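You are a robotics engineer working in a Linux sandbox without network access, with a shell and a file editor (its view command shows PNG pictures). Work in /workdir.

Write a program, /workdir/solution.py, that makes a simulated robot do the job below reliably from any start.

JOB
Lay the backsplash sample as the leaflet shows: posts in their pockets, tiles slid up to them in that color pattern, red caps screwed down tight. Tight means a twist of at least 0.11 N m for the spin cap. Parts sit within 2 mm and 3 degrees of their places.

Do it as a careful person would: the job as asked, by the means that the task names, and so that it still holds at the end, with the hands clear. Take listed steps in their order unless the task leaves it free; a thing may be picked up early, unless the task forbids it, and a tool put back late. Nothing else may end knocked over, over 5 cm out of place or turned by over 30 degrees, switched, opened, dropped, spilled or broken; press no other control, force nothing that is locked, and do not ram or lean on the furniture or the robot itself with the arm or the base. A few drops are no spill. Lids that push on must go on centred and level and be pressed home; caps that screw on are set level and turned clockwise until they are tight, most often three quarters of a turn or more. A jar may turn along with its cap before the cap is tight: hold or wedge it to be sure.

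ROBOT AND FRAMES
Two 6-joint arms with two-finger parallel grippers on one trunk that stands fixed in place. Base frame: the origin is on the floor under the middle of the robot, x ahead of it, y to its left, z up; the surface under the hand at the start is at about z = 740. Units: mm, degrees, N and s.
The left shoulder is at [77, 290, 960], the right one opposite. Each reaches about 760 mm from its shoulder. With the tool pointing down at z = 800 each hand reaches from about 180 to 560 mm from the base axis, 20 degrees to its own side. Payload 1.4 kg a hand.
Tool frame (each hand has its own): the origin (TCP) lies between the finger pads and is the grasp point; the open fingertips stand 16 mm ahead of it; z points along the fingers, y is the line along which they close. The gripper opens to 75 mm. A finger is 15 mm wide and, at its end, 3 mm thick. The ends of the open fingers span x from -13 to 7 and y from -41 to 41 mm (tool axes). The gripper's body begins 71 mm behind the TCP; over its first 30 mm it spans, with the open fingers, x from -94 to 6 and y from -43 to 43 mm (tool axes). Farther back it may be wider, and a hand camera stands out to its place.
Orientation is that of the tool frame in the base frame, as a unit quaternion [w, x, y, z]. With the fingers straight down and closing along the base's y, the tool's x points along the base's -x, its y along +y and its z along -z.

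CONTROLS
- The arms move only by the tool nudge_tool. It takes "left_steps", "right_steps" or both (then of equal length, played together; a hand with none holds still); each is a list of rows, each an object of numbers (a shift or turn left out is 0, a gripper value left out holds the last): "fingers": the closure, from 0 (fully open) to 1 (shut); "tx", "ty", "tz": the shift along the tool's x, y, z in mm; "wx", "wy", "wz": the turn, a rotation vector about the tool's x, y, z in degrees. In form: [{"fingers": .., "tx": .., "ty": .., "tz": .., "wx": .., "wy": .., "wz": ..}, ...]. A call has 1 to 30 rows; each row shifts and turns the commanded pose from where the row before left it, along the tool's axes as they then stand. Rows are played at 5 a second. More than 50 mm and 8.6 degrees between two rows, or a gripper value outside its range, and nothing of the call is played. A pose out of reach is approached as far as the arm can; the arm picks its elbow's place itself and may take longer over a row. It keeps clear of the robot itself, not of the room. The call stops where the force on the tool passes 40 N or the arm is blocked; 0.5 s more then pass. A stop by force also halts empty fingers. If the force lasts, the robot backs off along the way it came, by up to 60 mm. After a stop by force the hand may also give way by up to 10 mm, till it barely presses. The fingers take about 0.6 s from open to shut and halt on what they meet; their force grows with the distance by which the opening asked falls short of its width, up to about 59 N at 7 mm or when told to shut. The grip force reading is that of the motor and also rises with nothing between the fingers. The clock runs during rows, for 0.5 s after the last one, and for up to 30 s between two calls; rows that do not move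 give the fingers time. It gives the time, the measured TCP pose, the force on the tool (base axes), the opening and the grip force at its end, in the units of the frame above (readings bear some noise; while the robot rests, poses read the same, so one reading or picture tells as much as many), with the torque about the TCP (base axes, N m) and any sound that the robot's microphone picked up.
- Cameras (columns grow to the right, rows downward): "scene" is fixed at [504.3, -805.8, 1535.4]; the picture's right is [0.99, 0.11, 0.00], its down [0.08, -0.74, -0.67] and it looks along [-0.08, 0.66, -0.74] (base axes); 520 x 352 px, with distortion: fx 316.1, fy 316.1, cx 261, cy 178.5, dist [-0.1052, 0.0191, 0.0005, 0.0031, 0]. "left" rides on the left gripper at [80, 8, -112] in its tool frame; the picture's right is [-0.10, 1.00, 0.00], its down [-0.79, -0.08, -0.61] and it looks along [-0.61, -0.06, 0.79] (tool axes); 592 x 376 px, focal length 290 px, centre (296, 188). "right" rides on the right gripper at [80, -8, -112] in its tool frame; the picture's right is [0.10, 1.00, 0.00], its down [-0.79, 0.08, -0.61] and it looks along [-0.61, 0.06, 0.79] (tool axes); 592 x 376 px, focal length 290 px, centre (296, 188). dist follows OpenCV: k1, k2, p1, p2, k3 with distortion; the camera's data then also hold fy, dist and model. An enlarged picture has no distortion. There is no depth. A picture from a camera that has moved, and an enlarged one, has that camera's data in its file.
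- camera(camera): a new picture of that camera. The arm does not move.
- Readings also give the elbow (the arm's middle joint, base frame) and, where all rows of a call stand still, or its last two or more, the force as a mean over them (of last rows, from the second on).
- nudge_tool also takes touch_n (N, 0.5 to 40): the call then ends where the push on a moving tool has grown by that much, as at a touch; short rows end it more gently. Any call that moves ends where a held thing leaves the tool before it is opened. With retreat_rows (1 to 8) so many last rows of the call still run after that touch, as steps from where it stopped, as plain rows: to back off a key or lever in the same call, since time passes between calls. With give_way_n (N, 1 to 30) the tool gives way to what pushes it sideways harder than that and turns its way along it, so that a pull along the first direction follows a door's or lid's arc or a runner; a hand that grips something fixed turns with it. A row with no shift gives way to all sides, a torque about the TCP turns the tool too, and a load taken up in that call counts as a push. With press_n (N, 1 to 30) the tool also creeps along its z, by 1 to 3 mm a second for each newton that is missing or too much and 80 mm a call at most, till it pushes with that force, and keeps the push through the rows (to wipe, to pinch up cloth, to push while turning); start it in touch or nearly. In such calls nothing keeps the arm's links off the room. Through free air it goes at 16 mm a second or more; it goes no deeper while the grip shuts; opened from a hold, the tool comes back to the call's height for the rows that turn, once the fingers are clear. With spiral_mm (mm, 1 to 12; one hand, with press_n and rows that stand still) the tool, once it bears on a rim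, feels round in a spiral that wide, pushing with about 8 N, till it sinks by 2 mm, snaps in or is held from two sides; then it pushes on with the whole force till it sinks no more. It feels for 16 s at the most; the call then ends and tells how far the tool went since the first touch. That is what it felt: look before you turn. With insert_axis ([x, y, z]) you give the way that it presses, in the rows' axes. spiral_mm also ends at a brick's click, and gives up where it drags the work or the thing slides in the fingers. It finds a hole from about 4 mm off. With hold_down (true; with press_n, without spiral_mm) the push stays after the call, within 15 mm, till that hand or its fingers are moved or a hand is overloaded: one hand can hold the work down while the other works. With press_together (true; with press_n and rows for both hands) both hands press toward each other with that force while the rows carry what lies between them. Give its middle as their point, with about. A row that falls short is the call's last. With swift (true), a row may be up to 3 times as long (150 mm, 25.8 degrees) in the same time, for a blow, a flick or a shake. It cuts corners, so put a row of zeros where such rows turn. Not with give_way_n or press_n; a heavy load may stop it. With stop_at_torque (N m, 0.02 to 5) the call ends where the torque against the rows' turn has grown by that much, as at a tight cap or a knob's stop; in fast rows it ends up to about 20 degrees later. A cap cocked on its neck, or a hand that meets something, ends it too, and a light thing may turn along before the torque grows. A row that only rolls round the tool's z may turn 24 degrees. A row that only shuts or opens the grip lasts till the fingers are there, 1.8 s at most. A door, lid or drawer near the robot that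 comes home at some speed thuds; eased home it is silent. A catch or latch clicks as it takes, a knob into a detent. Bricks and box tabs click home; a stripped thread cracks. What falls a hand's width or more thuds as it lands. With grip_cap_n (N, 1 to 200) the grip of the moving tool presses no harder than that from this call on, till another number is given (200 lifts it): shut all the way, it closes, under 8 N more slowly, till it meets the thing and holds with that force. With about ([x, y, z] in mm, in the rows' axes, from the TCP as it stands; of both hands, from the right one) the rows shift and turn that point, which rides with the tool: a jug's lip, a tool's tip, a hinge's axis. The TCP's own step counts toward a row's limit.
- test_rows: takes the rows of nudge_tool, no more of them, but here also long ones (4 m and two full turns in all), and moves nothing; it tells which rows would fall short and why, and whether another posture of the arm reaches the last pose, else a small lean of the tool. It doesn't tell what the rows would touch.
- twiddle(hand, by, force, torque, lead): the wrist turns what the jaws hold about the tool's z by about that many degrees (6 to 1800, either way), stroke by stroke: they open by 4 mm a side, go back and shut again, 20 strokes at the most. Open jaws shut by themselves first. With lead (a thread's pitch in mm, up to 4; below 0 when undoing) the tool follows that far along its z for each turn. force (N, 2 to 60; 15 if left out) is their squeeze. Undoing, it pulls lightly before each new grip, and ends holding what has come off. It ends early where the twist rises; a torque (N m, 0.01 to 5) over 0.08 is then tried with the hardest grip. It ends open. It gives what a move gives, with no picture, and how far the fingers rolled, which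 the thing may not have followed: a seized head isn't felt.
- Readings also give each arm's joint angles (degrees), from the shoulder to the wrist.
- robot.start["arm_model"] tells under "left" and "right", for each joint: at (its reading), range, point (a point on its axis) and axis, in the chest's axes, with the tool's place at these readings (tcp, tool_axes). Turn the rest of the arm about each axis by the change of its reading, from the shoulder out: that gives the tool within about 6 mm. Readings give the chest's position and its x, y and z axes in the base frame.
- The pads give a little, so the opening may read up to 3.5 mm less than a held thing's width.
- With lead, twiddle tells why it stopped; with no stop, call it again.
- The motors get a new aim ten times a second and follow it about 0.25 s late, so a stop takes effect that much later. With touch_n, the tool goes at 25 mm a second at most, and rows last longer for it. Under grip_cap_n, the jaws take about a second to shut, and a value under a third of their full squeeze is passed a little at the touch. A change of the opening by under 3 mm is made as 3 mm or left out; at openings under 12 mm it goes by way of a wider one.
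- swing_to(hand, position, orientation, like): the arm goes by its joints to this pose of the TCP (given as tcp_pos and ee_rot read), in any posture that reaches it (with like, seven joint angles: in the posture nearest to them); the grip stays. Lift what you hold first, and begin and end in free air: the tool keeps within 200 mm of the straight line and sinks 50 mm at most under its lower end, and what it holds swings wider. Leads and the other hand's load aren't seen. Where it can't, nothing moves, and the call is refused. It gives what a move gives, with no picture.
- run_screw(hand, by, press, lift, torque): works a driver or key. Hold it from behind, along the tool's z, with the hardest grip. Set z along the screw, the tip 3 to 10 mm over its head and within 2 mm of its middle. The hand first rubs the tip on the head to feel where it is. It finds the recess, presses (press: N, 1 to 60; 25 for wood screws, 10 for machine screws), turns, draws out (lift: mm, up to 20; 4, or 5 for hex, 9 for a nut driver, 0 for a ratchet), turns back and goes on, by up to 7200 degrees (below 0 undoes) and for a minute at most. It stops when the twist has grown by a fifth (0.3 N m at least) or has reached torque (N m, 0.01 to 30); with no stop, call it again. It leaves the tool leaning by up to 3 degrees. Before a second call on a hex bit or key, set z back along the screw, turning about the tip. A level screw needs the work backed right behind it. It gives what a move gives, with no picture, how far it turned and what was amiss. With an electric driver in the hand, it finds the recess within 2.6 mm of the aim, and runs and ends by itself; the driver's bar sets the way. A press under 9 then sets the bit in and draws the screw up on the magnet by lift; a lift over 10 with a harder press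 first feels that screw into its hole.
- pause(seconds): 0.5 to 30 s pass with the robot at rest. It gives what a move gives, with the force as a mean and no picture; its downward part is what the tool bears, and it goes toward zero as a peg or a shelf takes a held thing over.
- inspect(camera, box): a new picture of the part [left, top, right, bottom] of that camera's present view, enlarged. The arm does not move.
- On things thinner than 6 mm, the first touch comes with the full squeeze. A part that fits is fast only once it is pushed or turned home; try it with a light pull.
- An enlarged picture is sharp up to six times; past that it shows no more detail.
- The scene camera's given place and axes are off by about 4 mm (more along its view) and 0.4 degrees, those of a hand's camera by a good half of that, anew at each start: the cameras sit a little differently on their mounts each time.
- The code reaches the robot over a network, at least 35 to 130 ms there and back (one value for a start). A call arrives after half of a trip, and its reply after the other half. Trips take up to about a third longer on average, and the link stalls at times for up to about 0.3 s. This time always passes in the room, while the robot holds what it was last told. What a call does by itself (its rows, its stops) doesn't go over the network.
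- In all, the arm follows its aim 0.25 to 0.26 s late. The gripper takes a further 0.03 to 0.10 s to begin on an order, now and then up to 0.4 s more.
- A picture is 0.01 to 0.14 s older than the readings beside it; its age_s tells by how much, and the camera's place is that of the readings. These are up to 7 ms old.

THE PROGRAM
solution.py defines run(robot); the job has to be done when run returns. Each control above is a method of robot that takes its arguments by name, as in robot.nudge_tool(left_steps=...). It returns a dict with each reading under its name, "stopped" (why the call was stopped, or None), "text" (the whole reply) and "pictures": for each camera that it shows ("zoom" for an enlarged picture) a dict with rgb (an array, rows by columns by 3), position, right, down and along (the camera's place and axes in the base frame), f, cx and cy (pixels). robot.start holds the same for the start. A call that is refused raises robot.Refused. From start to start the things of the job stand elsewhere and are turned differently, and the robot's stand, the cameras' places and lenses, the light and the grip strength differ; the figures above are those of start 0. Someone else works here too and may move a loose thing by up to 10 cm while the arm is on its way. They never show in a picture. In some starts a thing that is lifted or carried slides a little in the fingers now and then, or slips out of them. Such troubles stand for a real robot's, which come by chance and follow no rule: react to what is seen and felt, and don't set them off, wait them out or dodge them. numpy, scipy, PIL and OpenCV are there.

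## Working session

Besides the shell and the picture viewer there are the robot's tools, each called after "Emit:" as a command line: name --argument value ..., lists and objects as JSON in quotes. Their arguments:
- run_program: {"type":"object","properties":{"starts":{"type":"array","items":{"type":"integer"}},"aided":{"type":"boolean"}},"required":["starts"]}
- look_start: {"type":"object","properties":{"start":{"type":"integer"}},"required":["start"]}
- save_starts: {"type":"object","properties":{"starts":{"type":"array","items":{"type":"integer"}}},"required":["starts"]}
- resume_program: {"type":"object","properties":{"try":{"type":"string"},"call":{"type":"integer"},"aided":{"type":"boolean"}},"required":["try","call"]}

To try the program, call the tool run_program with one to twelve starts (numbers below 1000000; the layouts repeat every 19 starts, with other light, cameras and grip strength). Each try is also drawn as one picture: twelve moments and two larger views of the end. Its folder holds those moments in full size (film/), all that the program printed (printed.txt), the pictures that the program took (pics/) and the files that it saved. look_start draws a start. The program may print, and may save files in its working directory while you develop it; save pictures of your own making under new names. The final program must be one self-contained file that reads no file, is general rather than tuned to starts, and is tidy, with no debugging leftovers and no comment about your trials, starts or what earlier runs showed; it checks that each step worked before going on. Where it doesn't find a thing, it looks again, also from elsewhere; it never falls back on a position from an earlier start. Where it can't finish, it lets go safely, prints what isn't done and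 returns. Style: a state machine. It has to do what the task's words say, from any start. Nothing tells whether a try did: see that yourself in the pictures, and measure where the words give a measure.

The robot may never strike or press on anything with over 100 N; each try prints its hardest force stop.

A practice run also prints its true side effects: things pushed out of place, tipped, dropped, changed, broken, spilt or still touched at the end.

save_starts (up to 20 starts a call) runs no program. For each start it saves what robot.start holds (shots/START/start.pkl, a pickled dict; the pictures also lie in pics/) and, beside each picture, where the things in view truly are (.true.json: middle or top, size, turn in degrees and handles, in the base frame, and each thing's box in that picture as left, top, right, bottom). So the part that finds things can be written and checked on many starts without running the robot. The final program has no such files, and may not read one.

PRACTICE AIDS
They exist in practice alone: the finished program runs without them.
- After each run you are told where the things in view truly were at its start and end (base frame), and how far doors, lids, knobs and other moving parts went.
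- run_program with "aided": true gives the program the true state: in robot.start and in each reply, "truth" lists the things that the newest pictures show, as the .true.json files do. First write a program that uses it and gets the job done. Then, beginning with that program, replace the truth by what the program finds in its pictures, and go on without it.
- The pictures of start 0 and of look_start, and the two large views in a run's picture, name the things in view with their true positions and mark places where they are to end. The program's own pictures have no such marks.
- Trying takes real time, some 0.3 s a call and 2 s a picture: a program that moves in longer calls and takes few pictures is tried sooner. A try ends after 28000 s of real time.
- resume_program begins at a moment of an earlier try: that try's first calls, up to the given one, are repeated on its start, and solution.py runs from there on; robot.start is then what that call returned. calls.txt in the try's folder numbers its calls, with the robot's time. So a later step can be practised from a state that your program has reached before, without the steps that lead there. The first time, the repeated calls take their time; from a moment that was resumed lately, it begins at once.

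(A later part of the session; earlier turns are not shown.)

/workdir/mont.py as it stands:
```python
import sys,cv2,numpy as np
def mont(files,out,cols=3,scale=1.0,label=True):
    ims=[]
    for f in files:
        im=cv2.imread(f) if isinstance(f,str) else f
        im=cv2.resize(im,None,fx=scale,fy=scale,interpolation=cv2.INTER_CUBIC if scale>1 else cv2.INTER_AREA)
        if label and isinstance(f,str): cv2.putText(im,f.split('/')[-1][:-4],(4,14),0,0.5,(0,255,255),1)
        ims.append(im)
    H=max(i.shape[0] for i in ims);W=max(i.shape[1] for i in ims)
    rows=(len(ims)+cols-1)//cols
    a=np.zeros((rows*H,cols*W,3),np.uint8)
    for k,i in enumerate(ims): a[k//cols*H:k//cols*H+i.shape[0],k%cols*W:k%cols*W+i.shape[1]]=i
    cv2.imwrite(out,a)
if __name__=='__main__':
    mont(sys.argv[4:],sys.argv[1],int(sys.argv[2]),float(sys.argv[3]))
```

```bash
cd /workdir; pip list 2>/dev/null | head -40; free -g; cat > tmp/k0.py <<'EOF'
import pickle,numpy as np
from scipy.spatial.transform import Rotation as Rot
np.set_printoptions(precision=3,suppress=True,linewidth=150)
for s in [0,3,7,11]:
  d=pickle.load(open(f'shots/{s}/start.pkl','rb'))
  for h in ['left','right']:
    m=d['arm_model'][h]
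    P=np.array(m['point']);A=np.array(m['axis']);q=np.array(m['at'])
    tcp=np.array(m['tcp']);Rt=np.array(m['tool_axes'])
    tgt=np.array([0,0,0,90,90,90,0.])
    for j in range(7):
        if j==2: continue
        R=Rot.from_rotvec(A[j]*(tgt[j]-q[j]),degrees=True).as_matrix()
        for k in range(j+1,7):
            P[k]=R@(P[k]-P[j])+P[j];A[k]=R@A[k]
        tcp=R@(tcp-P[j])+P[j];Rt=Rt@R.T
    print(s,h,P[[0,1,3,4,5,6]].round(1).tolist(),tcp)
    if s==0: print(A.round(3).tolist(),Rt.round(3).tolist())
    # camera in tool
    qq=d[h+'_ee_rot'];R=Rot.from_quat([qq[1],qq[2],qq[3],qq[0]]).as_matrix();p=d['pictures'][h]
    print('  cam',R.T@(p['position']-d[h+'_tcp_pos']),R.T@p['right'],R.T@p['down'],R.T@p['along'])
EOF
python3 tmp/k0.py
```

```text
               total        used        free      shared  buff/cache   available
Mem:               3           0           3           0           0           3
Swap:              0           0           0
0 left [[60.0, 300.0, -40.9], [79.9, 300.0, -0.0], [80.0, 300.0, 264.0], [325.0, 300.0, 324.0], [364.5, 300.0, 250.1], [325.0, 300.0, 214.7]] [280.959 300.055  83.714]
[[0.0, 0.0, -1.0], [-0.0, 1.0, 0.0], [0.0, 0.0, 0.0], [-0.0, 1.0, -0.0], [-0.0, 1.0, -0.0], [1.0, 0.0, -0.0], [0.0, 0.0, 1.0]] [[-1.0, -0.0, 0.0], [-0.0, 1.0, -0.0], [-0.0, -0.0, -1.0]]
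  cam [  79.471    8.101 -111.825] [-0.098  0.995  0.001] [-0.787 -0.076 -0.612] [-0.609 -0.061  0.791]
0 right [[60.0, -300.0, -40.9], [80.0, -300.0, 0.0], [80.0, -300.0, 264.0], [325.0, -300.0, 324.1], [364.5, -300.0, 250.0], [325.0, -299.9, 214.7]] [ 281.018 -299.938   83.701]
[[0.0, 0.0, 1.0], [-0.0, 1.0, 0.0], [0.0, 0.0, 0.0], [-0.0, 1.0, -0.0], [-0.0, 1.0, -0.0], [-1.0, -0.0, -0.0], [0.0, 0.0, -1.0]] [[-1.0, -0.0, -0.0], [-0.0, 1.0, 0.0], [0.0, 0.0, -1.0]]
  cam [  79.41    -8.683 -112.131] [0.097 0.995 0.001] [-0.787  0.078 -0.612] [-0.61   0.058  0.791]
3 left [[60.0, 300.0, -40.9], [80.0, 300.0, 0.0], [80.1, 300.0, 264.0], [325.0, 300.0, 324.0], [364.5, 300.0, 250.0], [325.0, 300.0, 214.7]] [281.011 300.025  83.676]
  cam [  79.208    7.831 -111.886] [-0.098  0.995  0.   ] [-0.788 -0.077 -0.611] [-0.608 -0.06   0.791]
3 right [[60.0, -300.0, -40.9], [80.0, -300.0, 0.0], [80.0, -300.0, 264.0], [325.0, -300.0, 324.0], [364.5, -300.1, 250.0], [325.0, -300.0, 214.7]] [ 280.97  -299.98    83.655]
  cam [  78.576   -7.78  -112.141] [0.099 0.995 0.   ] [-0.787  0.078 -0.612] [-0.609  0.06   0.791]
7 left [[60.0, 300.0, -40.9], [80.0, 300.0, 0.0], [80.0, 300.0, 264.0], [325.0, 300.0, 324.0], [364.5, 300.0, 250.0], [325.0, 300.0, 214.7]] [280.973 300.058  83.774]
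  cam [  79.419    7.635 -112.181] [-0.096  0.995  0.001] [-0.788 -0.075 -0.611] [-0.608 -0.06   0.791]
7 right [[60.0, -300.0, -40.9], [80.0, -300.0, 0.0], [80.0, -300.0, 264.0], [325.0, -300.0, 324.0], [364.5, -300.0, 250.0], [324.9, -300.0, 214.7]] [ 280.997 -299.987   83.746]
  cam [  79.315   -7.018 -112.377] [0.098 0.995 0.002] [-0.787  0.079 -0.612] [-0.609  0.058  0.791]
11 left [[60.0, 300.0, -40.9], [80.0, 300.0, 0.0], [80.0, 300.0, 264.0], [325.0, 299.9, 324.0], [364.5, 300.0, 250.0], [325.0, 300.0, 214.7]] [281.015 299.992  83.69 ]
  cam [  78.94     8.201 -111.512] [-0.096  0.995  0.001] [-0.789 -0.075 -0.61 ] [-0.607 -0.059  0.792]
11 right [[60.0, -300.0, -40.9], [80.0, -300.0, 0.0], [80.0, -300.0, 264.0], [325.0, -300.0, 324.1], [364.5, -300.0, 250.0], [325.0, -300.0, 214.7]] [ 281.037 -299.981   83.687]
  cam [  80.52    -8.496 -112.273] [ 0.099  0.995 -0.   ] [-0.788  0.079 -0.611] [-0.608  0.061  0.792]
```

```bash
mkdir -p /workdir/src; cd /workdir; cat > src/kin0.py <<'EOF'
import numpy as np, pickle, time
from scipy.spatial.transform import Rotation as Rot
np.set_printoptions(precision=2,suppress=True,linewidth=170)
def rot(v): return Rot.from_rotvec(v,degrees=True).as_matrix()
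def rv(R): return Rot.from_matrix(R).as_rotvec(degrees=True)
def Rx(a): return rot([a,0,0])
def Ry(a): return rot([0,a,0])
def Rz(a): return rot([0,0,a])
def mk(R=np.eye(3),p=(0,0,0)):
    T=np.eye(4);T[:3,:3]=R;T[:3,3]=p;return T
def inv(T): return mk(T[:3,:3].T,-T[:3,:3].T@T[:3,3])
DOWN=np.diag([-1.,1,-1])
BASE={'left':np.array([60.,300,960]),'right':np.array([60.,-300,960])}
def fk(h,q):
    R=Rz(q[0]);p=BASE[h]+R@[20,0,0]
    R=R@Ry(q[1]);p=p+R@[0,0,264]
    R=R@Ry(q[2]-90);p=p+R@[245,0,60]
    R=R@Ry(q[3]-90);p=p+R@[0,0,-74]
    R=R@Rx(q[4])@Rz(q[5])@DOWN
    return mk(R,p+R@[44,0,166.3])
LO=np.array([-148,-88,2,-88,-88,-118.]);HI=np.array([148,118,175,88,88,118.])
def ik(h,T):
    R=T[:3,:3];W=T[:3,3]-R@[44,0,166.3]-BASE[h]
    q1=np.degrees(np.arctan2(W[1],W[0]))
    pitch,q5,q6=Rot.from_matrix(Rz(-q1)@R@DOWN).as_euler('YXZ',degrees=True)
    P=Rz(-q1)@W+Ry(pitch)@[0,0,74]-[20,0,0]
    L=np.hypot(245,60);d=np.hypot(P[0],P[2])
    c=(d*d-264**2-L*L)/(2*264*L)
    if abs(c)>1: return None
    e=np.arccos(c)
    q2=np.degrees(np.arctan2(P[0],P[2])-np.arctan2(L*np.sin(e),264+L*np.cos(e)))
    q3=np.degrees(e+np.arctan2(60,245))
    return np.array([q1,q2,q3,pitch+180-q2-q3,q5,q6])
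def joints(r,h):
    j=r[h+'_joint angles'];s=1 if h=='right' else -1
    return np.array([s*j[0],j[1],j[3],j[4],-s*(j[5]-90),-s*j[6]])
def pose(r,h):
    q=r[h+'_ee_rot']; return mk(Rot.from_quat([q[1],q[2],q[3],q[0]]).as_matrix(),r[h+'_tcp_pos'])
def tool(p,yaw=0,pitch=0,side=0):
    return mk(Rz(yaw)@DOWN@Ry(pitch)@Rx(side),p)
class Bot:
    def __init__(s,robot):
        s.robot=robot;s.r=robot.start;s.cmd={h:pose(s.r,h) for h in BASE};s.log=[];s.n=0
    def rows(s,h,T,step=45,ang=8,minrows=1):
        A=s.cmd[h];d=T[:3,3]-A[:3,3];w=rv(A[:3,:3].T@T[:3,:3])
        n=int(max(minrows,np.ceil(np.linalg.norm(d)/step),np.ceil(np.linalg.norm(w)/ang)))
        out=[];P=A
        for k in range(1,n+1):
            Q=mk(A[:3,:3]@rot(w*k/n),A[:3,3]+d*k/n);D=inv(P)@Q;P=Q
            out.append(dict(zip(['tx','ty','tz','wx','wy','wz'],[float(x) for x in [*D[:3,3],*rv(D[:3,:3])]])))
        return out
    def call(s,name,**k):
        t0=time.time();r=getattr(s.robot,name)(**k);s.n+=1
        if 't' in r and 'left_tcp_pos' in r: s.r=r
        s.log.append(dict(n=s.n,name=name,args=k,cmd={h:c.copy() for h,c in s.cmd.items()},dt=time.time()-t0,r={a:b for a,b in r.items() if a!='pictures'}))
        return r
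    def go(s,h,T,step=45,ang=8,hold=0,fingers=None,**k):
        rows=s.rows(h,T,step,ang)+[{'tx':0.}]*hold
        if fingers is not None: rows[0]=dict(rows[0],fingers=fingers)
        s.cmd[h]=T.copy()
        r=s.call('nudge_tool',**{h+'_steps':rows},**k)
        if r['stopped']: print('STOP',r['stopped'])
        return r
    def save(s): pickle.dump(s.log,open('log.pkl','wb'))
    def zoom(s,h,P,w=100):
        T=pose(s.r,h);sg=1 if h=='left' else -1
        C=T@mk(np.array([[-.098*sg,.995,0],[-.788,-.077*sg,-.611],[-.608,-.06*sg,.791]]).T,[80,8*sg,-112])
        c=inv(C)@[*P,1];u=296+290*c[0]/c[2];v=188+290*c[1]/c[2];hh=w*376/592
        u=np.clip(u,w/2,592-w/2);v=np.clip(v,hh/2,376-hh/2)
        return s.call('inspect',camera=h,box=[int(u-w/2),int(v-hh/2),int(u+w/2),int(v+hh/2)])
EOF
cat > src/e1.py <<'EOF'
def run(robot):
    b=Bot(robot)
    th={t['name']:t for t in robot.start['truth']}
    B=th['tile backer board'];c=np.array(B['centre']);TB=mk(Rz(B['yaw']),[c[0],c[1],755])
    def P(x,y,z=0): return (TB@[x,y,z,1])[:3]
    print(robot.start['truth'][:3])
    b.go('left',tool([300,330,960],0))
    h='right'
    b.go(h,tool([330,-200,930],20))
    views=[(P(0,0,150),20,-10),(P(0,0,130),-25,-10),(P(0,0,130),70,-10),(P(0,0,130),115,-10),(P(76,0,40),115,0),(P(76,0,40),70,0),(P(76,0,40),25,0),(P(76,0,40),-20,0),(P(76,0,40),-65,0),(P(-76,0,40),25,0),(P(-76,0,40),25,-25),(P(-76,0,40),115,0)]
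    for p,yaw,pitch in views:
        T=tool(p,yaw,pitch);q=ik(h,T);print(q)
        if q is None or (q<LO).any() or (q>HI).any(): continue
        r=b.go(h,T,hold=2);print(joints(r,h)-q,(pose(r,h)[:3,3]-p))
        b.call('camera',camera=h)
        if p[2]<850:
            b.zoom(h,[p[0],p[1],755],150)
    b.save()
    print([(l['name'][:3],round(l['dt'],1),l['r'].get('t')) for l in b.log])
EOF
cat src/kin0.py src/e1.py > solution.py
```

```text
(no output)
```

Emit:
run_program --starts '[0,19]' --aided true

```text
start 0: the program ran to its end; ended at 32 s after 34 calls; force stops 0; side effects: none; picture: runs/006_start0/film.png
truly, at the start (base frame, mm): tile backer board middle [382.0, -107.0, 749.0], turned -65.0 degrees; green long tile middle [537.0, -436.0, 758.0], turned -94.0 degrees; white long tile middle [542.0, 253.0, 758.0], turned -80.0 degrees; green long tile middle [463.0, 240.0, 758.0], turned -80.0 degrees; white half tile middle [457.0, -431.0, 758.0], turned -94.0 degrees; blue half tile middle [377.0, -426.0, 758.0], turned -94.0 degrees; leveling post middle [307.0, 166.0, 764.0], turned 167.0 degrees; leveling post middle [393.0, -529.0, 761.0], turned 178.0 degrees; spin cap middle [365.0, 300.0, 760.0], turned 40.0 degrees; spin cap middle [281.0, -377.0, 760.0], turned 157.0 degrees; right tile board middle [422.0, -429.0, 747.0], turned -94.0 degrees; left tile board middle [429.0, 234.0, 747.0], turned -80.0 degrees
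truly, at the end (base frame, mm): tile backer board middle [382.0, -107.0, 749.0], turned -65.0 degrees; green long tile middle [537.0, -436.0, 758.0], turned -94.0 degrees; white long tile middle [542.0, 253.0, 758.0], turned -80.0 degrees; green long tile middle [463.0, 240.0, 758.0], turned -80.0 degrees; white half tile middle [457.0, -431.0, 758.0], turned -94.0 degrees; blue half tile middle [377.0, -426.0, 758.0], turned -94.0 degrees; leveling post middle [307.0, 166.0, 764.0], turned 167.0 degrees; leveling post middle [393.0, -529.0, 761.0], turned 178.0 degrees; spin cap middle [365.0, 300.0, 760.0], turned 40.0 degrees; spin cap middle [281.0, -377.0, 760.0], turned 157.0 degrees; left tile board middle [429.0, 234.0, 747.0], turned -80.0 degrees; right tile board middle [422.0, -429.0, 747.0], turned -94.0 degrees; tile leaflet middle [802.0, -103.0, 873.0], turned -73.0 degrees
[{'name': 'tile backer board', 'centre': [382.0, -107.0, 749.0], 'size': [370.0, 200.0, 18.0], 'yaw': -65.0, 'tilt': 0, 'foot_top_z': [740.0, 758.0]}, {'name': 'green long tile', 'centre': [537.0, -436.0, 758.0], 'size': [150.0, 50.0, 8.0], 'yaw': -94.0, 'tilt': 0, 'foot_top_z': [754.0, 762.0]}, {'name': 'white long tile', 'centre': [542.0, 253.0, 758.0], 'size': [150.0, 50.0, 8.0], 'yaw': -80.0, 'tilt': 0, 'foot_top_z': [754.0, 762.0]}]
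[ 30.53  24.6   90.76  54.8   -1.82 -10.38]
[-0.23 -0.5   0.04  0.9   0.52  0.48] [-2.7 -2.   3. ]
[ 29.15  25.42  94.08  54.6   -8.09 -53.73]
[ 0.25 -0.72 -0.08  0.1   0.49  0.53] [-1.1  2.5  4.8]
[32.29 25.53 94.   52.53  6.1  37.29]
[-0.19 -0.43  0.   -0.73 -0.8  -0.59] [ 4.4 -0.6  2.8]
[33.12 25.24 94.26 59.07  9.9  81.75]
[-0.12 -0.14 -0.26 -0.57 -0.6  -0.65] [ 4.4 -0.2  1.9]
[ 26.05  33.72 104.93  41.35   0.    88.95]
[ 0.15 -0.52 -0.63  0.25  0.5  -0.25] [2.98 3.68 4.7 ]
[24.14 39.41 95.02 45.57  0.   45.86]
[ 0.16 -0.51  0.48 -0.37  0.2   0.34] [-0.52  1.48  1.2 ]
[19.91 42.2  90.04 47.76  0.    5.09]
[ 0.29 -0.4   0.26 -0.26  0.1   0.11] [-0.22  2.18  1.8 ]
[ 15.42  40.49  93.1   46.41   0.   -35.42]
[ 0.18  1.11 -0.8   0.49  0.1   0.52] [-0.42  0.98 -3.9 ]
[ 12.74  35.27 102.26  42.46   0.   -77.74]
[ 0.26  1.03 -0.66  0.34  0.1   0.14] [-1.12  1.58 -3.9 ]
[ 40.38  44.98  85.    50.02   0.   -15.38]
[-0.28 -0.68  0.3  -0.12  0.2  -0.22] [ 0.82 -0.48  3.  ]
[ 43.51  26.94 117.19  12.02  -7.71 -16.88]
[-0.41  0.86 -0.79  1.08  0.61  0.38] [-0.08 -1.68 -3.3 ]
[48.04 39.64 94.61 45.75  0.   66.96]
[-0.24 -0.64  0.29 -0.25  0.4  -0.36] [ 0.72 -0.18  2.7 ]
[('nud', 3.1, 1.6), ('nud', 3.1, 3.3), ('nud', 2.4, 5.0), ('cam', 1.0, None), ('nud', 4.7, 7.2), ('cam', 0.9, None), ('nud', 7.8, 10.6), ('cam', 1.6, None), ('nud', 3.9, 12.8), ('cam', 1.1, None), ('nud', 2.7, 14.4), ('cam', 1.0, None), ('ins', 0.7, None), ('nud', 3.9, 16.7), ('cam', 1.4, None), ('ins', 0.7, None), ('nud', 3.4, 18.9), ('cam', 0.9, None), ('ins', 0.7, None), ('nud', 3.4, 21.2), ('cam', 0.9, None), ('ins', 0.6, None), ('nud', 3.6, 23.5), ('cam', 1.3, None), ('ins', 0.6, None), ('nud', 5.4, 26.9), ('cam', 0.8, None), ('ins', 0.5, None), ('nud', 3.1, 28.8), ('cam', 1.3, None), ('ins', 0.5, None), ('nud',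 4.7, 32.2), ('cam', 1.0, None), ('ins', 0.6, None)]

start 19: the program ran to its end; ended at 34 s after 34 calls; force stops 0; side effects: none; picture: runs/006_start19/film.png
truly, at the start (base frame, mm): tile backer board middle [382.0, -108.0, 749.0], turned -65.0 degrees; green long tile middle [537.0, -436.0, 758.0], turned -94.0 degrees; white long tile middle [542.0, 253.0, 758.0], turned -80.0 degrees; green long tile middle [463.0, 239.0, 758.0], turned -80.0 degrees; white half tile middle [457.0, -431.0, 758.0], turned -94.0 degrees; blue half tile middle [377.0, -426.0, 758.0], turned -94.0 degrees; leveling post middle [307.0, 166.0, 764.0], turned 167.0 degrees; leveling post middle [393.0, -529.0, 761.0], turned 178.0 degrees; spin cap middle [366.0, 299.0, 760.0], turned 40.0 degrees; spin cap middle [281.0, -377.0, 760.0], turned 156.0 degrees; left tile board middle [429.0, 233.0, 747.0], turned -80.0 degrees; right tile board middle [422.0, -429.0, 747.0], turned -94.0 degrees
truly, at the end (base frame, mm): tile backer board middle [382.0, -108.0, 749.0], turned -65.0 degrees; green long tile middle [537.0, -436.0, 758.0], turned -94.0 degrees; white long tile middle [542.0, 253.0, 758.0], turned -80.0 degrees; green long tile middle [463.0, 239.0, 758.0], turned -80.0 degrees; white half tile middle [457.0, -431.0, 758.0], turned -94.0 degrees; blue half tile middle [377.0, -426.0, 758.0], turned -94.0 degrees; leveling post middle [307.0, 166.0, 764.0], turned 167.0 degrees; leveling post middle [393.0, -529.0, 761.0], turned 178.0 degrees; spin cap middle [366.0, 299.0, 760.0], turned 40.0 degrees; spin cap middle [281.0, -377.0, 760.0], turned 156.0 degrees; left tile board middle [429.0, 233.0, 747.0], turned -80.0 degrees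; right tile board middle [422.0, -429.0, 747.0], turned -94.0 degrees; tile leaflet middle [802.0, -103.0, 873.0], turned -73.0 degrees
[{'name': 'tile backer board', 'centre': [382.0, -108.0, 749.0], 'size': [370.0, 200.0, 18.0], 'yaw': -65.0, 'tilt': 0, 'foot_top_z': [740.0, 758.0]}, {'name': 'green long tile', 'centre': [537.0, -436.0, 758.0], 'size': [150.0, 50.0, 8.0], 'yaw': -94.0, 'tilt': 0, 'foot_top_z': [754.0, 762.0]}, {'name': 'white long tile', 'centre': [542.0, 253.0, 758.0], 'size': [150.0, 50.0, 8.0], 'yaw': -80.0, 'tilt': 0, 'foot_top_z': [754.0, 762.0]}]
[ 30.41  24.48  90.93  54.75  -1.8  -10.25]
[-0.21 -0.58  0.07  0.85  0.3   0.35] [-2.6 -2.3  3.5]
[ 29.02  25.31  94.24  54.53  -8.08 -53.6 ]
[ 0.18 -0.71 -0.24 -0.23  0.48  0.8 ] [1.5 3.4 5.9]
[32.16 25.42 94.16 52.5   6.11 37.41]
[-0.46 -0.32  0.04 -0.3  -0.21 -0.51] [ 2.7 -2.2  1.6]
[32.99 25.13 94.42 59.05  9.9  81.88]
[-0.19 -0.03 -0.12 -0.55 -0.3  -0.48] [ 3.5 -0.6  0.4]
[ 25.91  33.64 105.06  41.29   0.    89.09]
[-0.21 -0.24 -0.86  0.31  0.8  -0.09] [4.38 3.08 4.3 ]
[24.01 39.33 95.16 45.51  0.   45.99]
[ 0.19 -1.03  1.24 -1.01  0.4   0.41] [-1.12  2.18  1.9 ]
[19.78 42.13 90.16 47.71  0.    5.22]
[ 0.32 -0.73  0.74 -0.51  0.2   0.08] [-1.02  2.68  1.9 ]
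[ 15.28  40.44  93.19  46.37   0.   -35.28]
[ 0.42  0.96 -0.49  0.43  0.2   0.28] [-2.42  2.38 -3.7 ]
[ 12.59  35.23 102.33  42.43   0.   -77.59]
[ 0.41  0.87 -0.13 -0.13  0.2   0.29] [-2.62  2.38 -4.9 ]
[ 40.28  44.85  85.24  49.91   0.   -15.28]
[ 0.02 -0.85  0.56 -0.31  0.2  -0.62] [-0.28  1.12  3.3 ]
[ 43.4   26.82 117.39  11.93  -7.66 -16.77]
[-0.2   0.68 -0.19  0.17  0.56  0.17] [-0.78 -1.08 -3.7 ]
[47.95 39.5  94.86 45.64  0.   67.05]
[-0.25 -0.7   0.54 -0.54  0.4  -0.45] [ 0.22 -0.28  1.8 ]
[('nud', 3.1, 1.6), ('nud', 2.7, 2.8), ('nud', 3.1, 4.4), ('cam', 1.4, None), ('nud', 3.9, 6.7), ('cam', 2.1, None), ('nud', 5.7, 10.3), ('cam', 1.2, None), ('nud', 3.7, 12.6), ('cam', 1.7, None), ('nud', 3.1, 14.3), ('cam', 1.1, None), ('ins', 0.8, None), ('nud', 3.6, 16.8), ('cam', 1.0, None), ('ins', 1.0, None), ('nud', 3.6, 19.2), ('cam', 1.5, None), ('ins', 0.8, None), ('nud', 2.6, 21.6), ('cam', 1.0, None), ('ins', 0.8, None), ('nud', 3.5, 24.1), ('cam', 1.0, None), ('ins', 0.9, None), ('nud', 5.8, 27.7), ('cam', 1.1, None), ('ins', 0.9, None), ('nud', 2.2, 29.8), ('cam', 1.8, None), ('ins', 0.7, None), ('nud', 5.4, 33.4), ('cam', 1.1, None), ('ins', 1.0, None)]
```

```bash
cd /workdir; ls -l --time-style=full-iso runs/006_start0/{solution.py,log.pkl} runs/006_start19/{solution.py,log.pkl}; python3 mont.py tmp/m.png 4 0.8 runs/006_start0/pics/0[0-3][0-9]_right.png;  python3 mont.py tmp/m2.png 3 1 runs/006_start0/pics/*zoom.png
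```

```text
-rw-r--r-- 1 agent agent 112764 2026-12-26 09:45:15.136141169 +0000 runs/006_start0/log.pkl
-rw-r--r-- 1 agent agent   4413 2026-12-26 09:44:00.519171826 +0000 runs/006_start0/solution.py
-rw-r--r-- 1 agent agent 112557 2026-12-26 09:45:14.488141141 +0000 runs/006_start19/log.pkl
-rw-r--r-- 1 agent agent   4413 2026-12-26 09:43:58.045769677 +0000 runs/006_start19/solution.py
```

View /workdir/tmp/m.png

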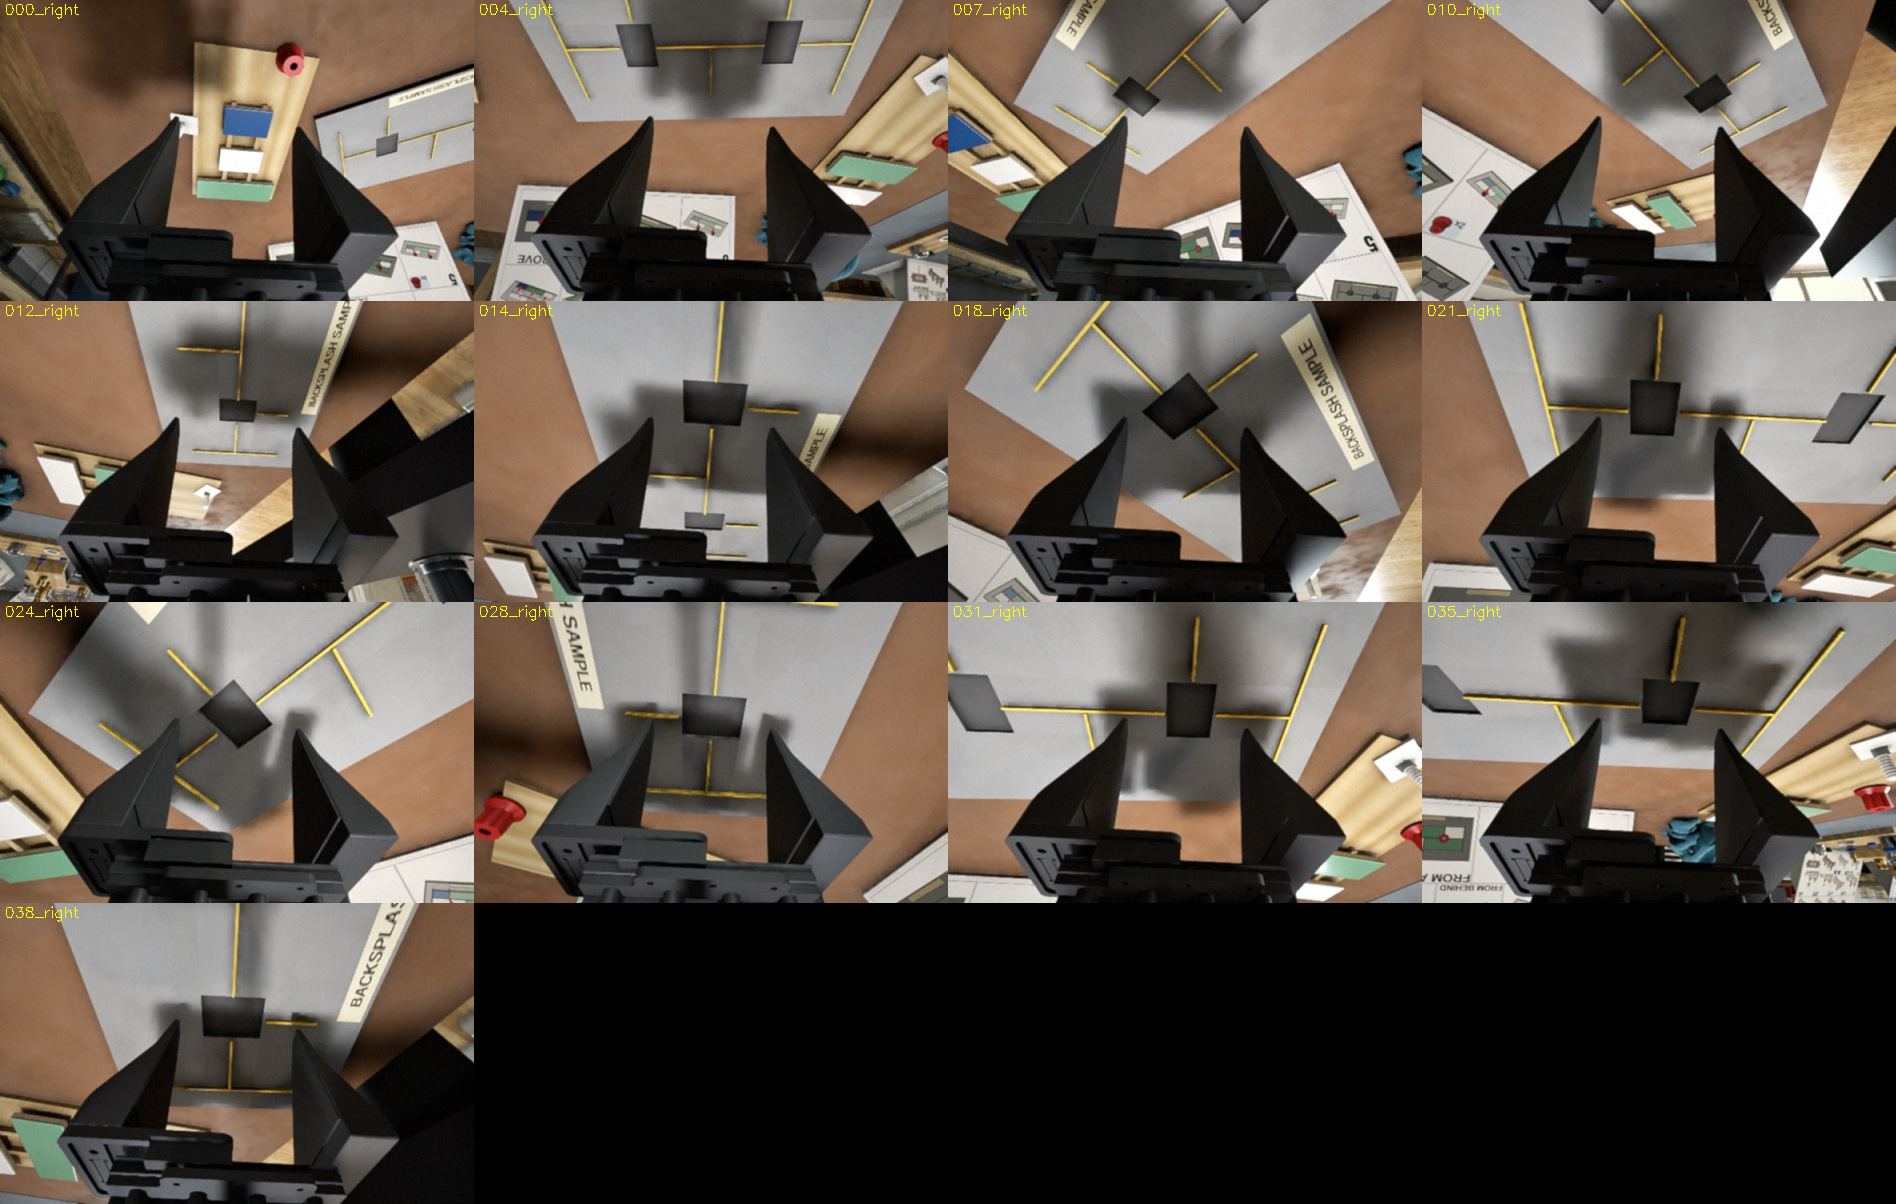

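View /workdir/tmp/m2.png

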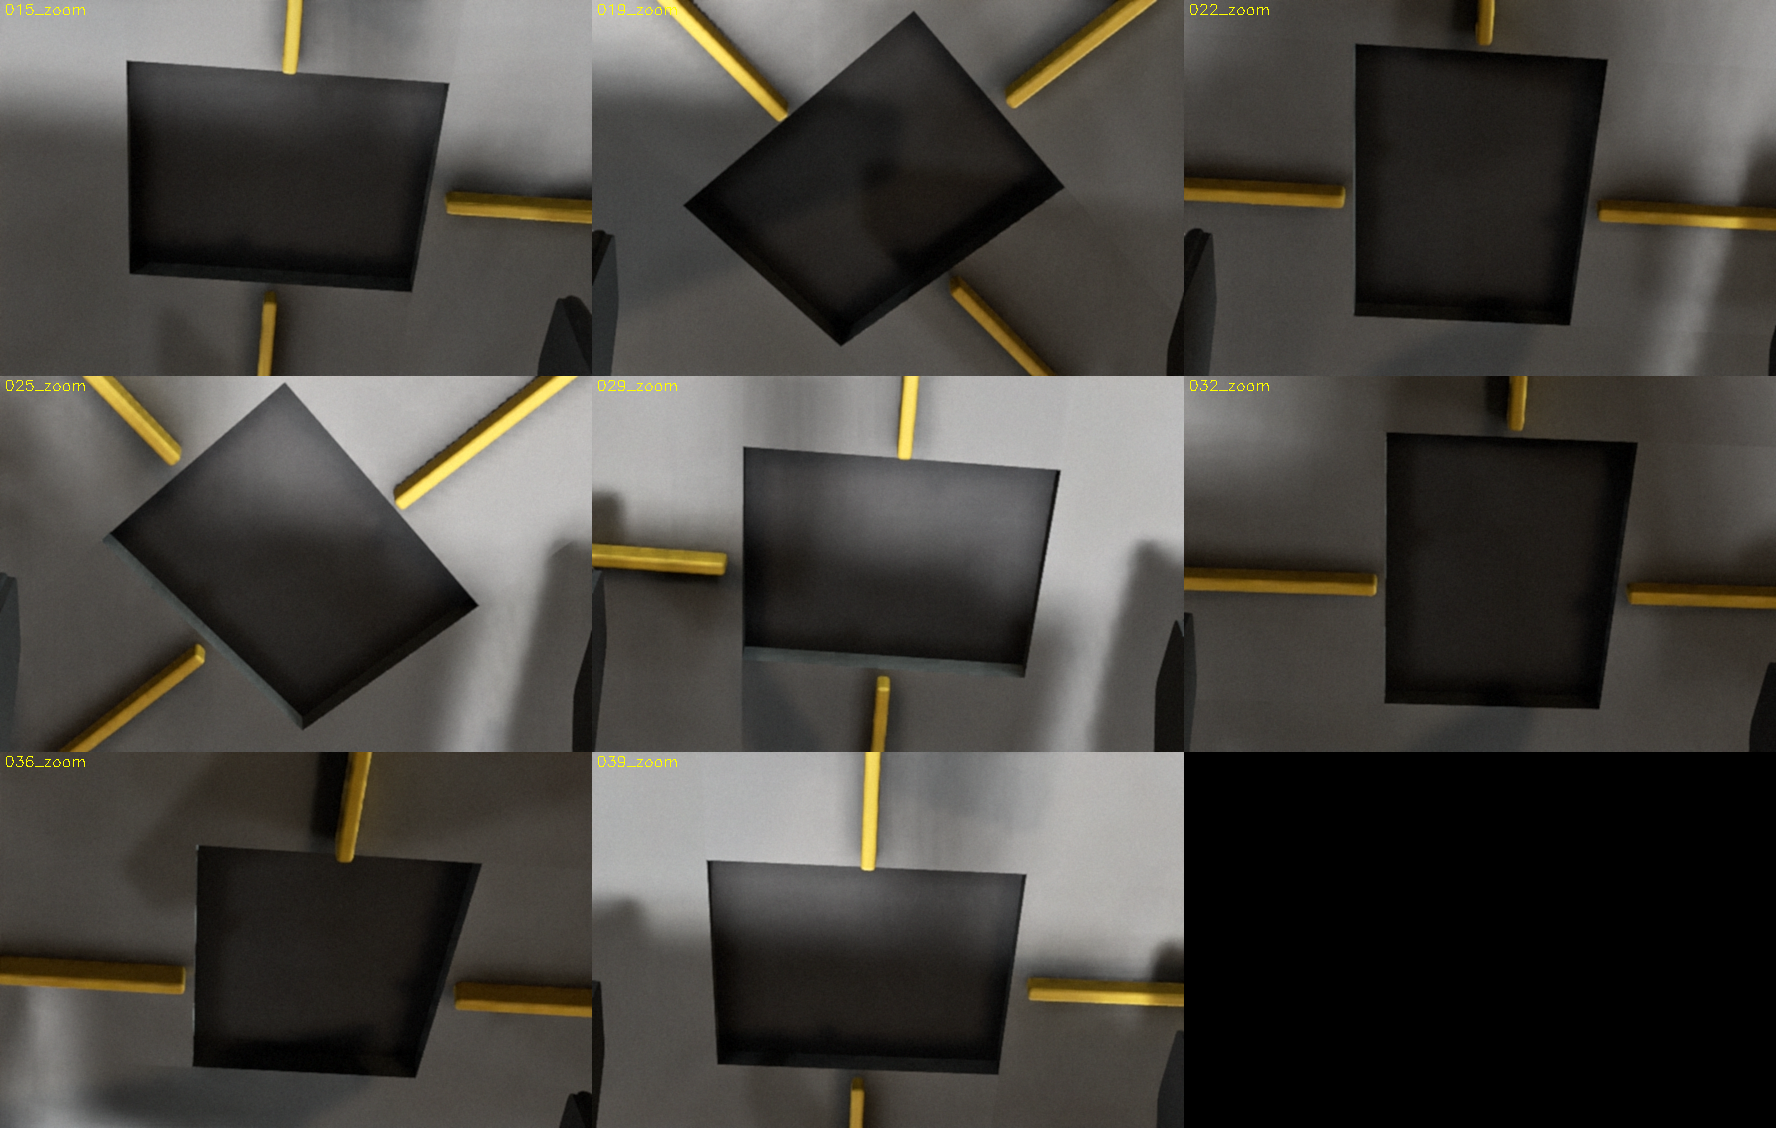

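```bash
cd /workdir; cat > tmp/ba.py <<'EOF'
import sys,json,glob,cv2,pickle
sys.path.insert(0,'/workdir');sys.path.insert(0,'/workdir/src')
from kin0 import *
from mont import mont
from scipy.optimize import least_squares
def load(f):
    j=json.load(open(f[:-3]+'json'));j['rgb']=cv2.imread(f)[:,:,::-1].copy()
    R=np.array([j['right'],j['down'],j['along']]).T;U,_,V=np.linalg.svd(R)
    j['T']=mk(U@V,j['position']);return j
def proj(j,T,P):
    c=P@T[:3,:3].T+T[:3,3]
    return np.stack([j['cx']+j['f']*c[:,0]/c[:,2],j['cy']+j['f']*c[:,1]/c[:,2]],1)
def segs(g):
    h=g['h']/2;S=[]
    for s in (-1,1):
        S+=[('rib',(s*g['ex'],-g['ey'],h),(s*g['ex'],g['ey'],h)),('rib',(s*g['fx'],-27,h),(s*g['fx'],-55,h)),('rib',(s*98,0,h),(s*148,0,h))]
        a,b,c=g['pw']/2,g['pl']/2,s*g['px']
        q=[(c-a,-b,0),(c+a,-b,0),(c+a,b,0),(c-a,b,0)]
        S+=[('pocket',q[i],q[(i+1)%4]) for i in range(4)]
    S+=[('rib',(-54,0,h),(54,0,h)),('rib',(0,4,h),(0,55,h))]
    q=[(-185,-100,0),(185,-100,0),(185,100,0),(-185,100,0)]
    S+=[('rim',q[i],q[(i+1)%4]) for i in range(4)]
    return S
G=dict(h=3.,ex=152.,ey=60.,fx=76.,pw=36.,pl=46.,px=76.)
if __name__=='__main__':
    TB=mk(Rz(-65),[382,-107,755]);out=[]
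    for f in sorted(glob.glob('runs/006_start0/pics/0[0-3][0-9]_right.png'))[1:]:
        j=load(f);T=inv(j['T'])@TB;im=j['rgb'][:,:,::-1].copy()
        for k,a,b in segs(G):
            P=np.linspace(a,b,30);z=(P@T[:3,:3].T+T[:3,3])[:,2]
            for u in proj(j,T,P[z>10]): cv2.circle(im,(int(u[0]),int(u[1])),1,(0,0,255),-1)
        out.append(im)
    mont(out,'tmp/m.png',4,0.8)
EOF
python3 tmp/ba.py
```

```text
(no output)
```

View /workdir/tmp/m.png

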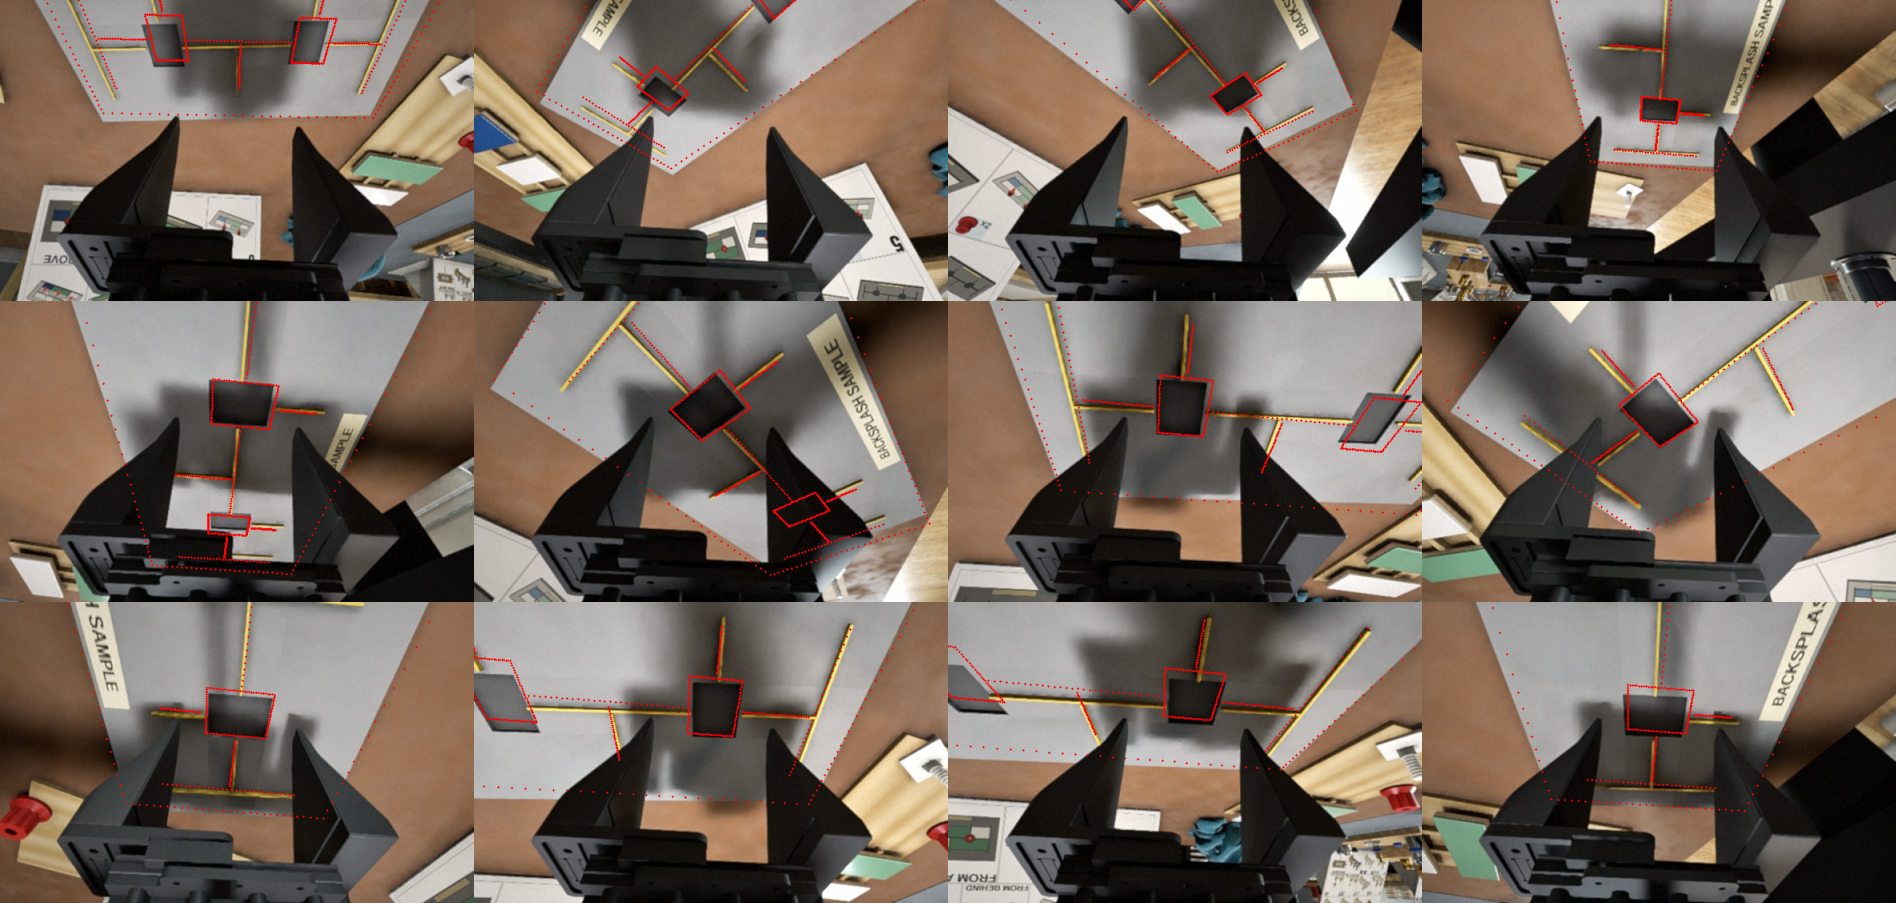

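```bash
cd /workdir; cat > tmp/ba2.py <<'EOF'
from ba import *
from scipy.ndimage import gaussian_filter1d
run=sys.argv[1];TB=mk(Rz(-65),[382,-107,755])
files=sorted(glob.glob(run+'/pics/0[0-3][0-9]_right.png'))[1:]
pics=[load(f) for f in files]
mx=np.max([p['rgb'].max(2) for p in pics],0)
med=np.percentile([p['rgb'].max(2) for p in pics],80,axis=0)
grip=(med<75).astype(np.uint8);grip[290:]=1
grip=cv2.dilate(cv2.morphologyEx(grip,cv2.MORPH_CLOSE,np.ones((15,15))),np.ones((9,9)))
zooms={}
for k,f in enumerate(files):
    n=int(f.split('/')[-1][:3]);g=f'{run}/pics/{n+1:03d}_zoom.png'
    if glob.glob(g): zooms[k]=load(g)
def sample(im,uv): return cv2.remap(im,(uv[...,0]-.5).astype(np.float32),(uv[...,1]-.5).astype(np.float32),cv2.INTER_LINEAR,borderMode=cv2.BORDER_REPLICATE)
def match(j,T,g,rng,base):
    out=[];im=j['rgb'].astype(np.float32);zf=j['f']/base['f']
    for si,(k,a,b) in enumerate(segs(g)):
        a=np.array(a,float);b=np.array(b,float);L=np.linalg.norm(b-a);n=int(L/(3 if k!='rim' else 6))
        s=(np.arange(n)+.5)/n
        if k=='pocket': s=s[(abs(s-.5)*L>3.5)&(abs(s-.5)*L<L/2-2)]
        P=a+s[:,None]*(b-a);z=(P@T[:3,:3].T+T[:3,3])[:,2]
        uv=proj(j,T,P);t=proj(j,T,P+(b-a)/L*.1)-uv;t/=np.linalg.norm(t,axis=1)[:,None];nn=np.stack([-t[:,1],t[:,0]],1)
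        ub=proj(base,T,P);ok=(z>20)&(uv[:,0]>6)&(uv[:,0]<586)&(uv[:,1]>6)&(uv[:,1]<370)
        ok[ok]&=grip[np.clip(ub[ok,1].astype(int),0,375),np.clip(ub[ok,0].astype(int),0,591)]==0
        if not ok.any(): continue
        R=rng*zf;off=np.arange(-R-8*zf,R+8*zf+.01,.25*zf**.5)
        pr=sample(im,uv[ok,None]+off[None,:,None]*nn[ok,None])
        if k=='rib':
            y=(np.minimum(pr[...,0],pr[...,1]*1.25)-pr[...,2])/(pr.sum(-1)/3+15)
            y=np.clip(y-np.median(y,1,keepdims=True),0,None)
            w=np.clip((y/(y.max(1,keepdims=True)+1e-6)-.35)/.3,0,1);d=(w*off).sum(1)/(w.sum(1)+1e-6);good=(y.max(1)>.25)&(abs(d)<R)&(np.sqrt((w*(off-d[:,None])**2).sum(1)/(w.sum(1)+1e-6))<4*zf)
        else:
            e=gaussian_filter1d(pr,3,axis=1,order=1)
            e=e.sum(-1) if k=='pocket' else -e[...,2]
            e[:,abs(off)>R]=0;i=e.argmax(1);r=np.arange(len(i));i=np.clip(i,1,len(off)-2)
            d=off[i]+(off[1]-off[0])*.5*(e[r,i-1]-e[r,i+1])/(e[r,i-1]-2*e[r,i]+e[r,i+1]-1e-9);good=(e.max(1)>1)&(abs(d)<R-.3)
        out.append((si,s[ok][good],(uv[ok]+d[:,None]*nn[ok])[good],nn[ok][good]))
    return out
def res(j,T,S,M):
    r=[]
    for si,s,uv,nn in M:
        k,a,b=S[si];a=np.array(a);b=np.array(b)
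        r.append(((proj(j,T,a+s[:,None]*(b-a))-uv)*nn).sum(1)/(j['f']/290)**.5)
    return np.concatenate(r) if r else np.zeros(0)
def upd(T,x): return mk(rot(x[3:]),x[:3])@T
Ts=[inv(j['T'])@TB for j in pics];g=dict(G)
def zT(k,T): return inv(zooms[k]['T'])@pics[k]['T']@T
for rng in (16,10,6,3):
    for k,j in enumerate(pics):
        M=match(j,Ts[k],g,rng,j);S=segs(g)
        Ts[k]=upd(Ts[k],least_squares(lambda x:np.r_[res(j,upd(Ts[k],x),S,M),x/10],np.zeros(6),loss='cauchy',f_scale=rng/5).x)
keys=list(G)
for it in range(3):
    Ms=[match(j,Ts[k],g,2.5,j) for k,j in enumerate(pics)];Mz={k:match(z,Ts[k],g,1.5,pics[k]) for k,z in zooms.items()}
    def F(x):
        S=segs(dict(zip(keys,x[:7])));r=[(x[:7]-[g[k] for k in keys])*.1]
        for k,j in enumerate(pics):
            T=upd(Ts[k],x[7+6*k:13+6*k]);r.append(res(j,T,S,Ms[k]))
            if k in zooms: r.append(res(zooms[k],T,S,Mz[k]))
        return np.concatenate(r)
    o=least_squares(F,np.r_[[g[k] for k in keys],np.zeros(6*len(pics))],loss='cauchy',f_scale=.3,max_nfev=15)
    g=dict(zip(keys,o.x[:7]));Ts=[upd(Ts[k],o.x[7+6*k:13+6*k]) for k in range(len(pics))]
    print({k:round(v,2) for k,v in g.items()},np.median(abs(o.fun)))
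log=pickle.load(open(run+'/log.pkl','rb'));rd=[log[i-1]['r'] for i,l in enumerate(log) if l['name']=='camera']
D=[]
for k,j in enumerate(pics):
    C=TB@inv(Ts[k]);Tt=pose(rd[k],'right');X=inv(Tt)@j['T'];true=C@inv(X)
    print(joints(rd[k],'right'),'dp',true[:3,3]-Tt[:3,3],'dr',rv(true[:3,:3]@Tt[:3,:3].T),'dq',ik('right',true)-ik('right',Tt))
    D.append(dict(Tco=Ts[k],read=Tt,cam=j['T'],q=joints(rd[k],'right'),file=files[k]))
pickle.dump((D,g),open(run+'/ba.pkl','wb'))
# top views
acc=[]
for k,j in enumerate(pics):
    X,Y=np.meshgrid(np.arange(-200,200,.25),np.arange(110,-110,-.25));P=np.stack([X,Y,X*0+g['h']/2],-1).reshape(-1,3)
    uv=proj(j,Ts[k],P).reshape(X.shape+(2,));im=sample(j['rgb'],uv).astype(float)
    bad=(sample(grip,uv)>0)|(uv[...,0]<0)|(uv[...,1]<0)|(uv[...,0]>592)|(uv[...,1]>376);im[bad]=np.nan;acc.append(im.astype(np.float32))
top=np.nan_to_num(np.nanmedian(acc,0)).astype(np.uint8)[:,:,::-1].copy()
for y in range(-100,101,10): cv2.line(top,(0,int((110-y)*4)),(1600,int((110-y)*4)),(255,0,0) if y%50 else (0,0,255),1)
cv2.imwrite('tmp/top.png',top)
EOF
cd /workdir; PYTHONPATH=tmp python3 tmp/ba2.py runs/006_start19 2>&1 | grep -v Warn;PYTHONPATH=tmp python3 tmp/ba2.py runs/006_start0 2>&1 | grep -v Warn
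```

```text
Traceback (most recent call last):
  File "/workdir/tmp/ba2.py", line 1, in <module>
    from ba import *
  File "/workdir/tmp/ba.py", line 1, in <module>
    import sys,json,glob,cv2,pickle
ModuleNotFoundError: No module named 'cv2'
Traceback (most recent call last):
  File "/workdir/tmp/ba2.py", line 1, in <module>
    from ba import *
  File "/workdir/tmp/ba.py", line 1, in <module>
    import sys,json,glob,cv2,pickle
ModuleNotFoundError: No module named 'cv2'
```

View /workdir/tmp/top.png

```text
The path /workdir/tmp/top.png does not exist. Please provide a valid path.
```

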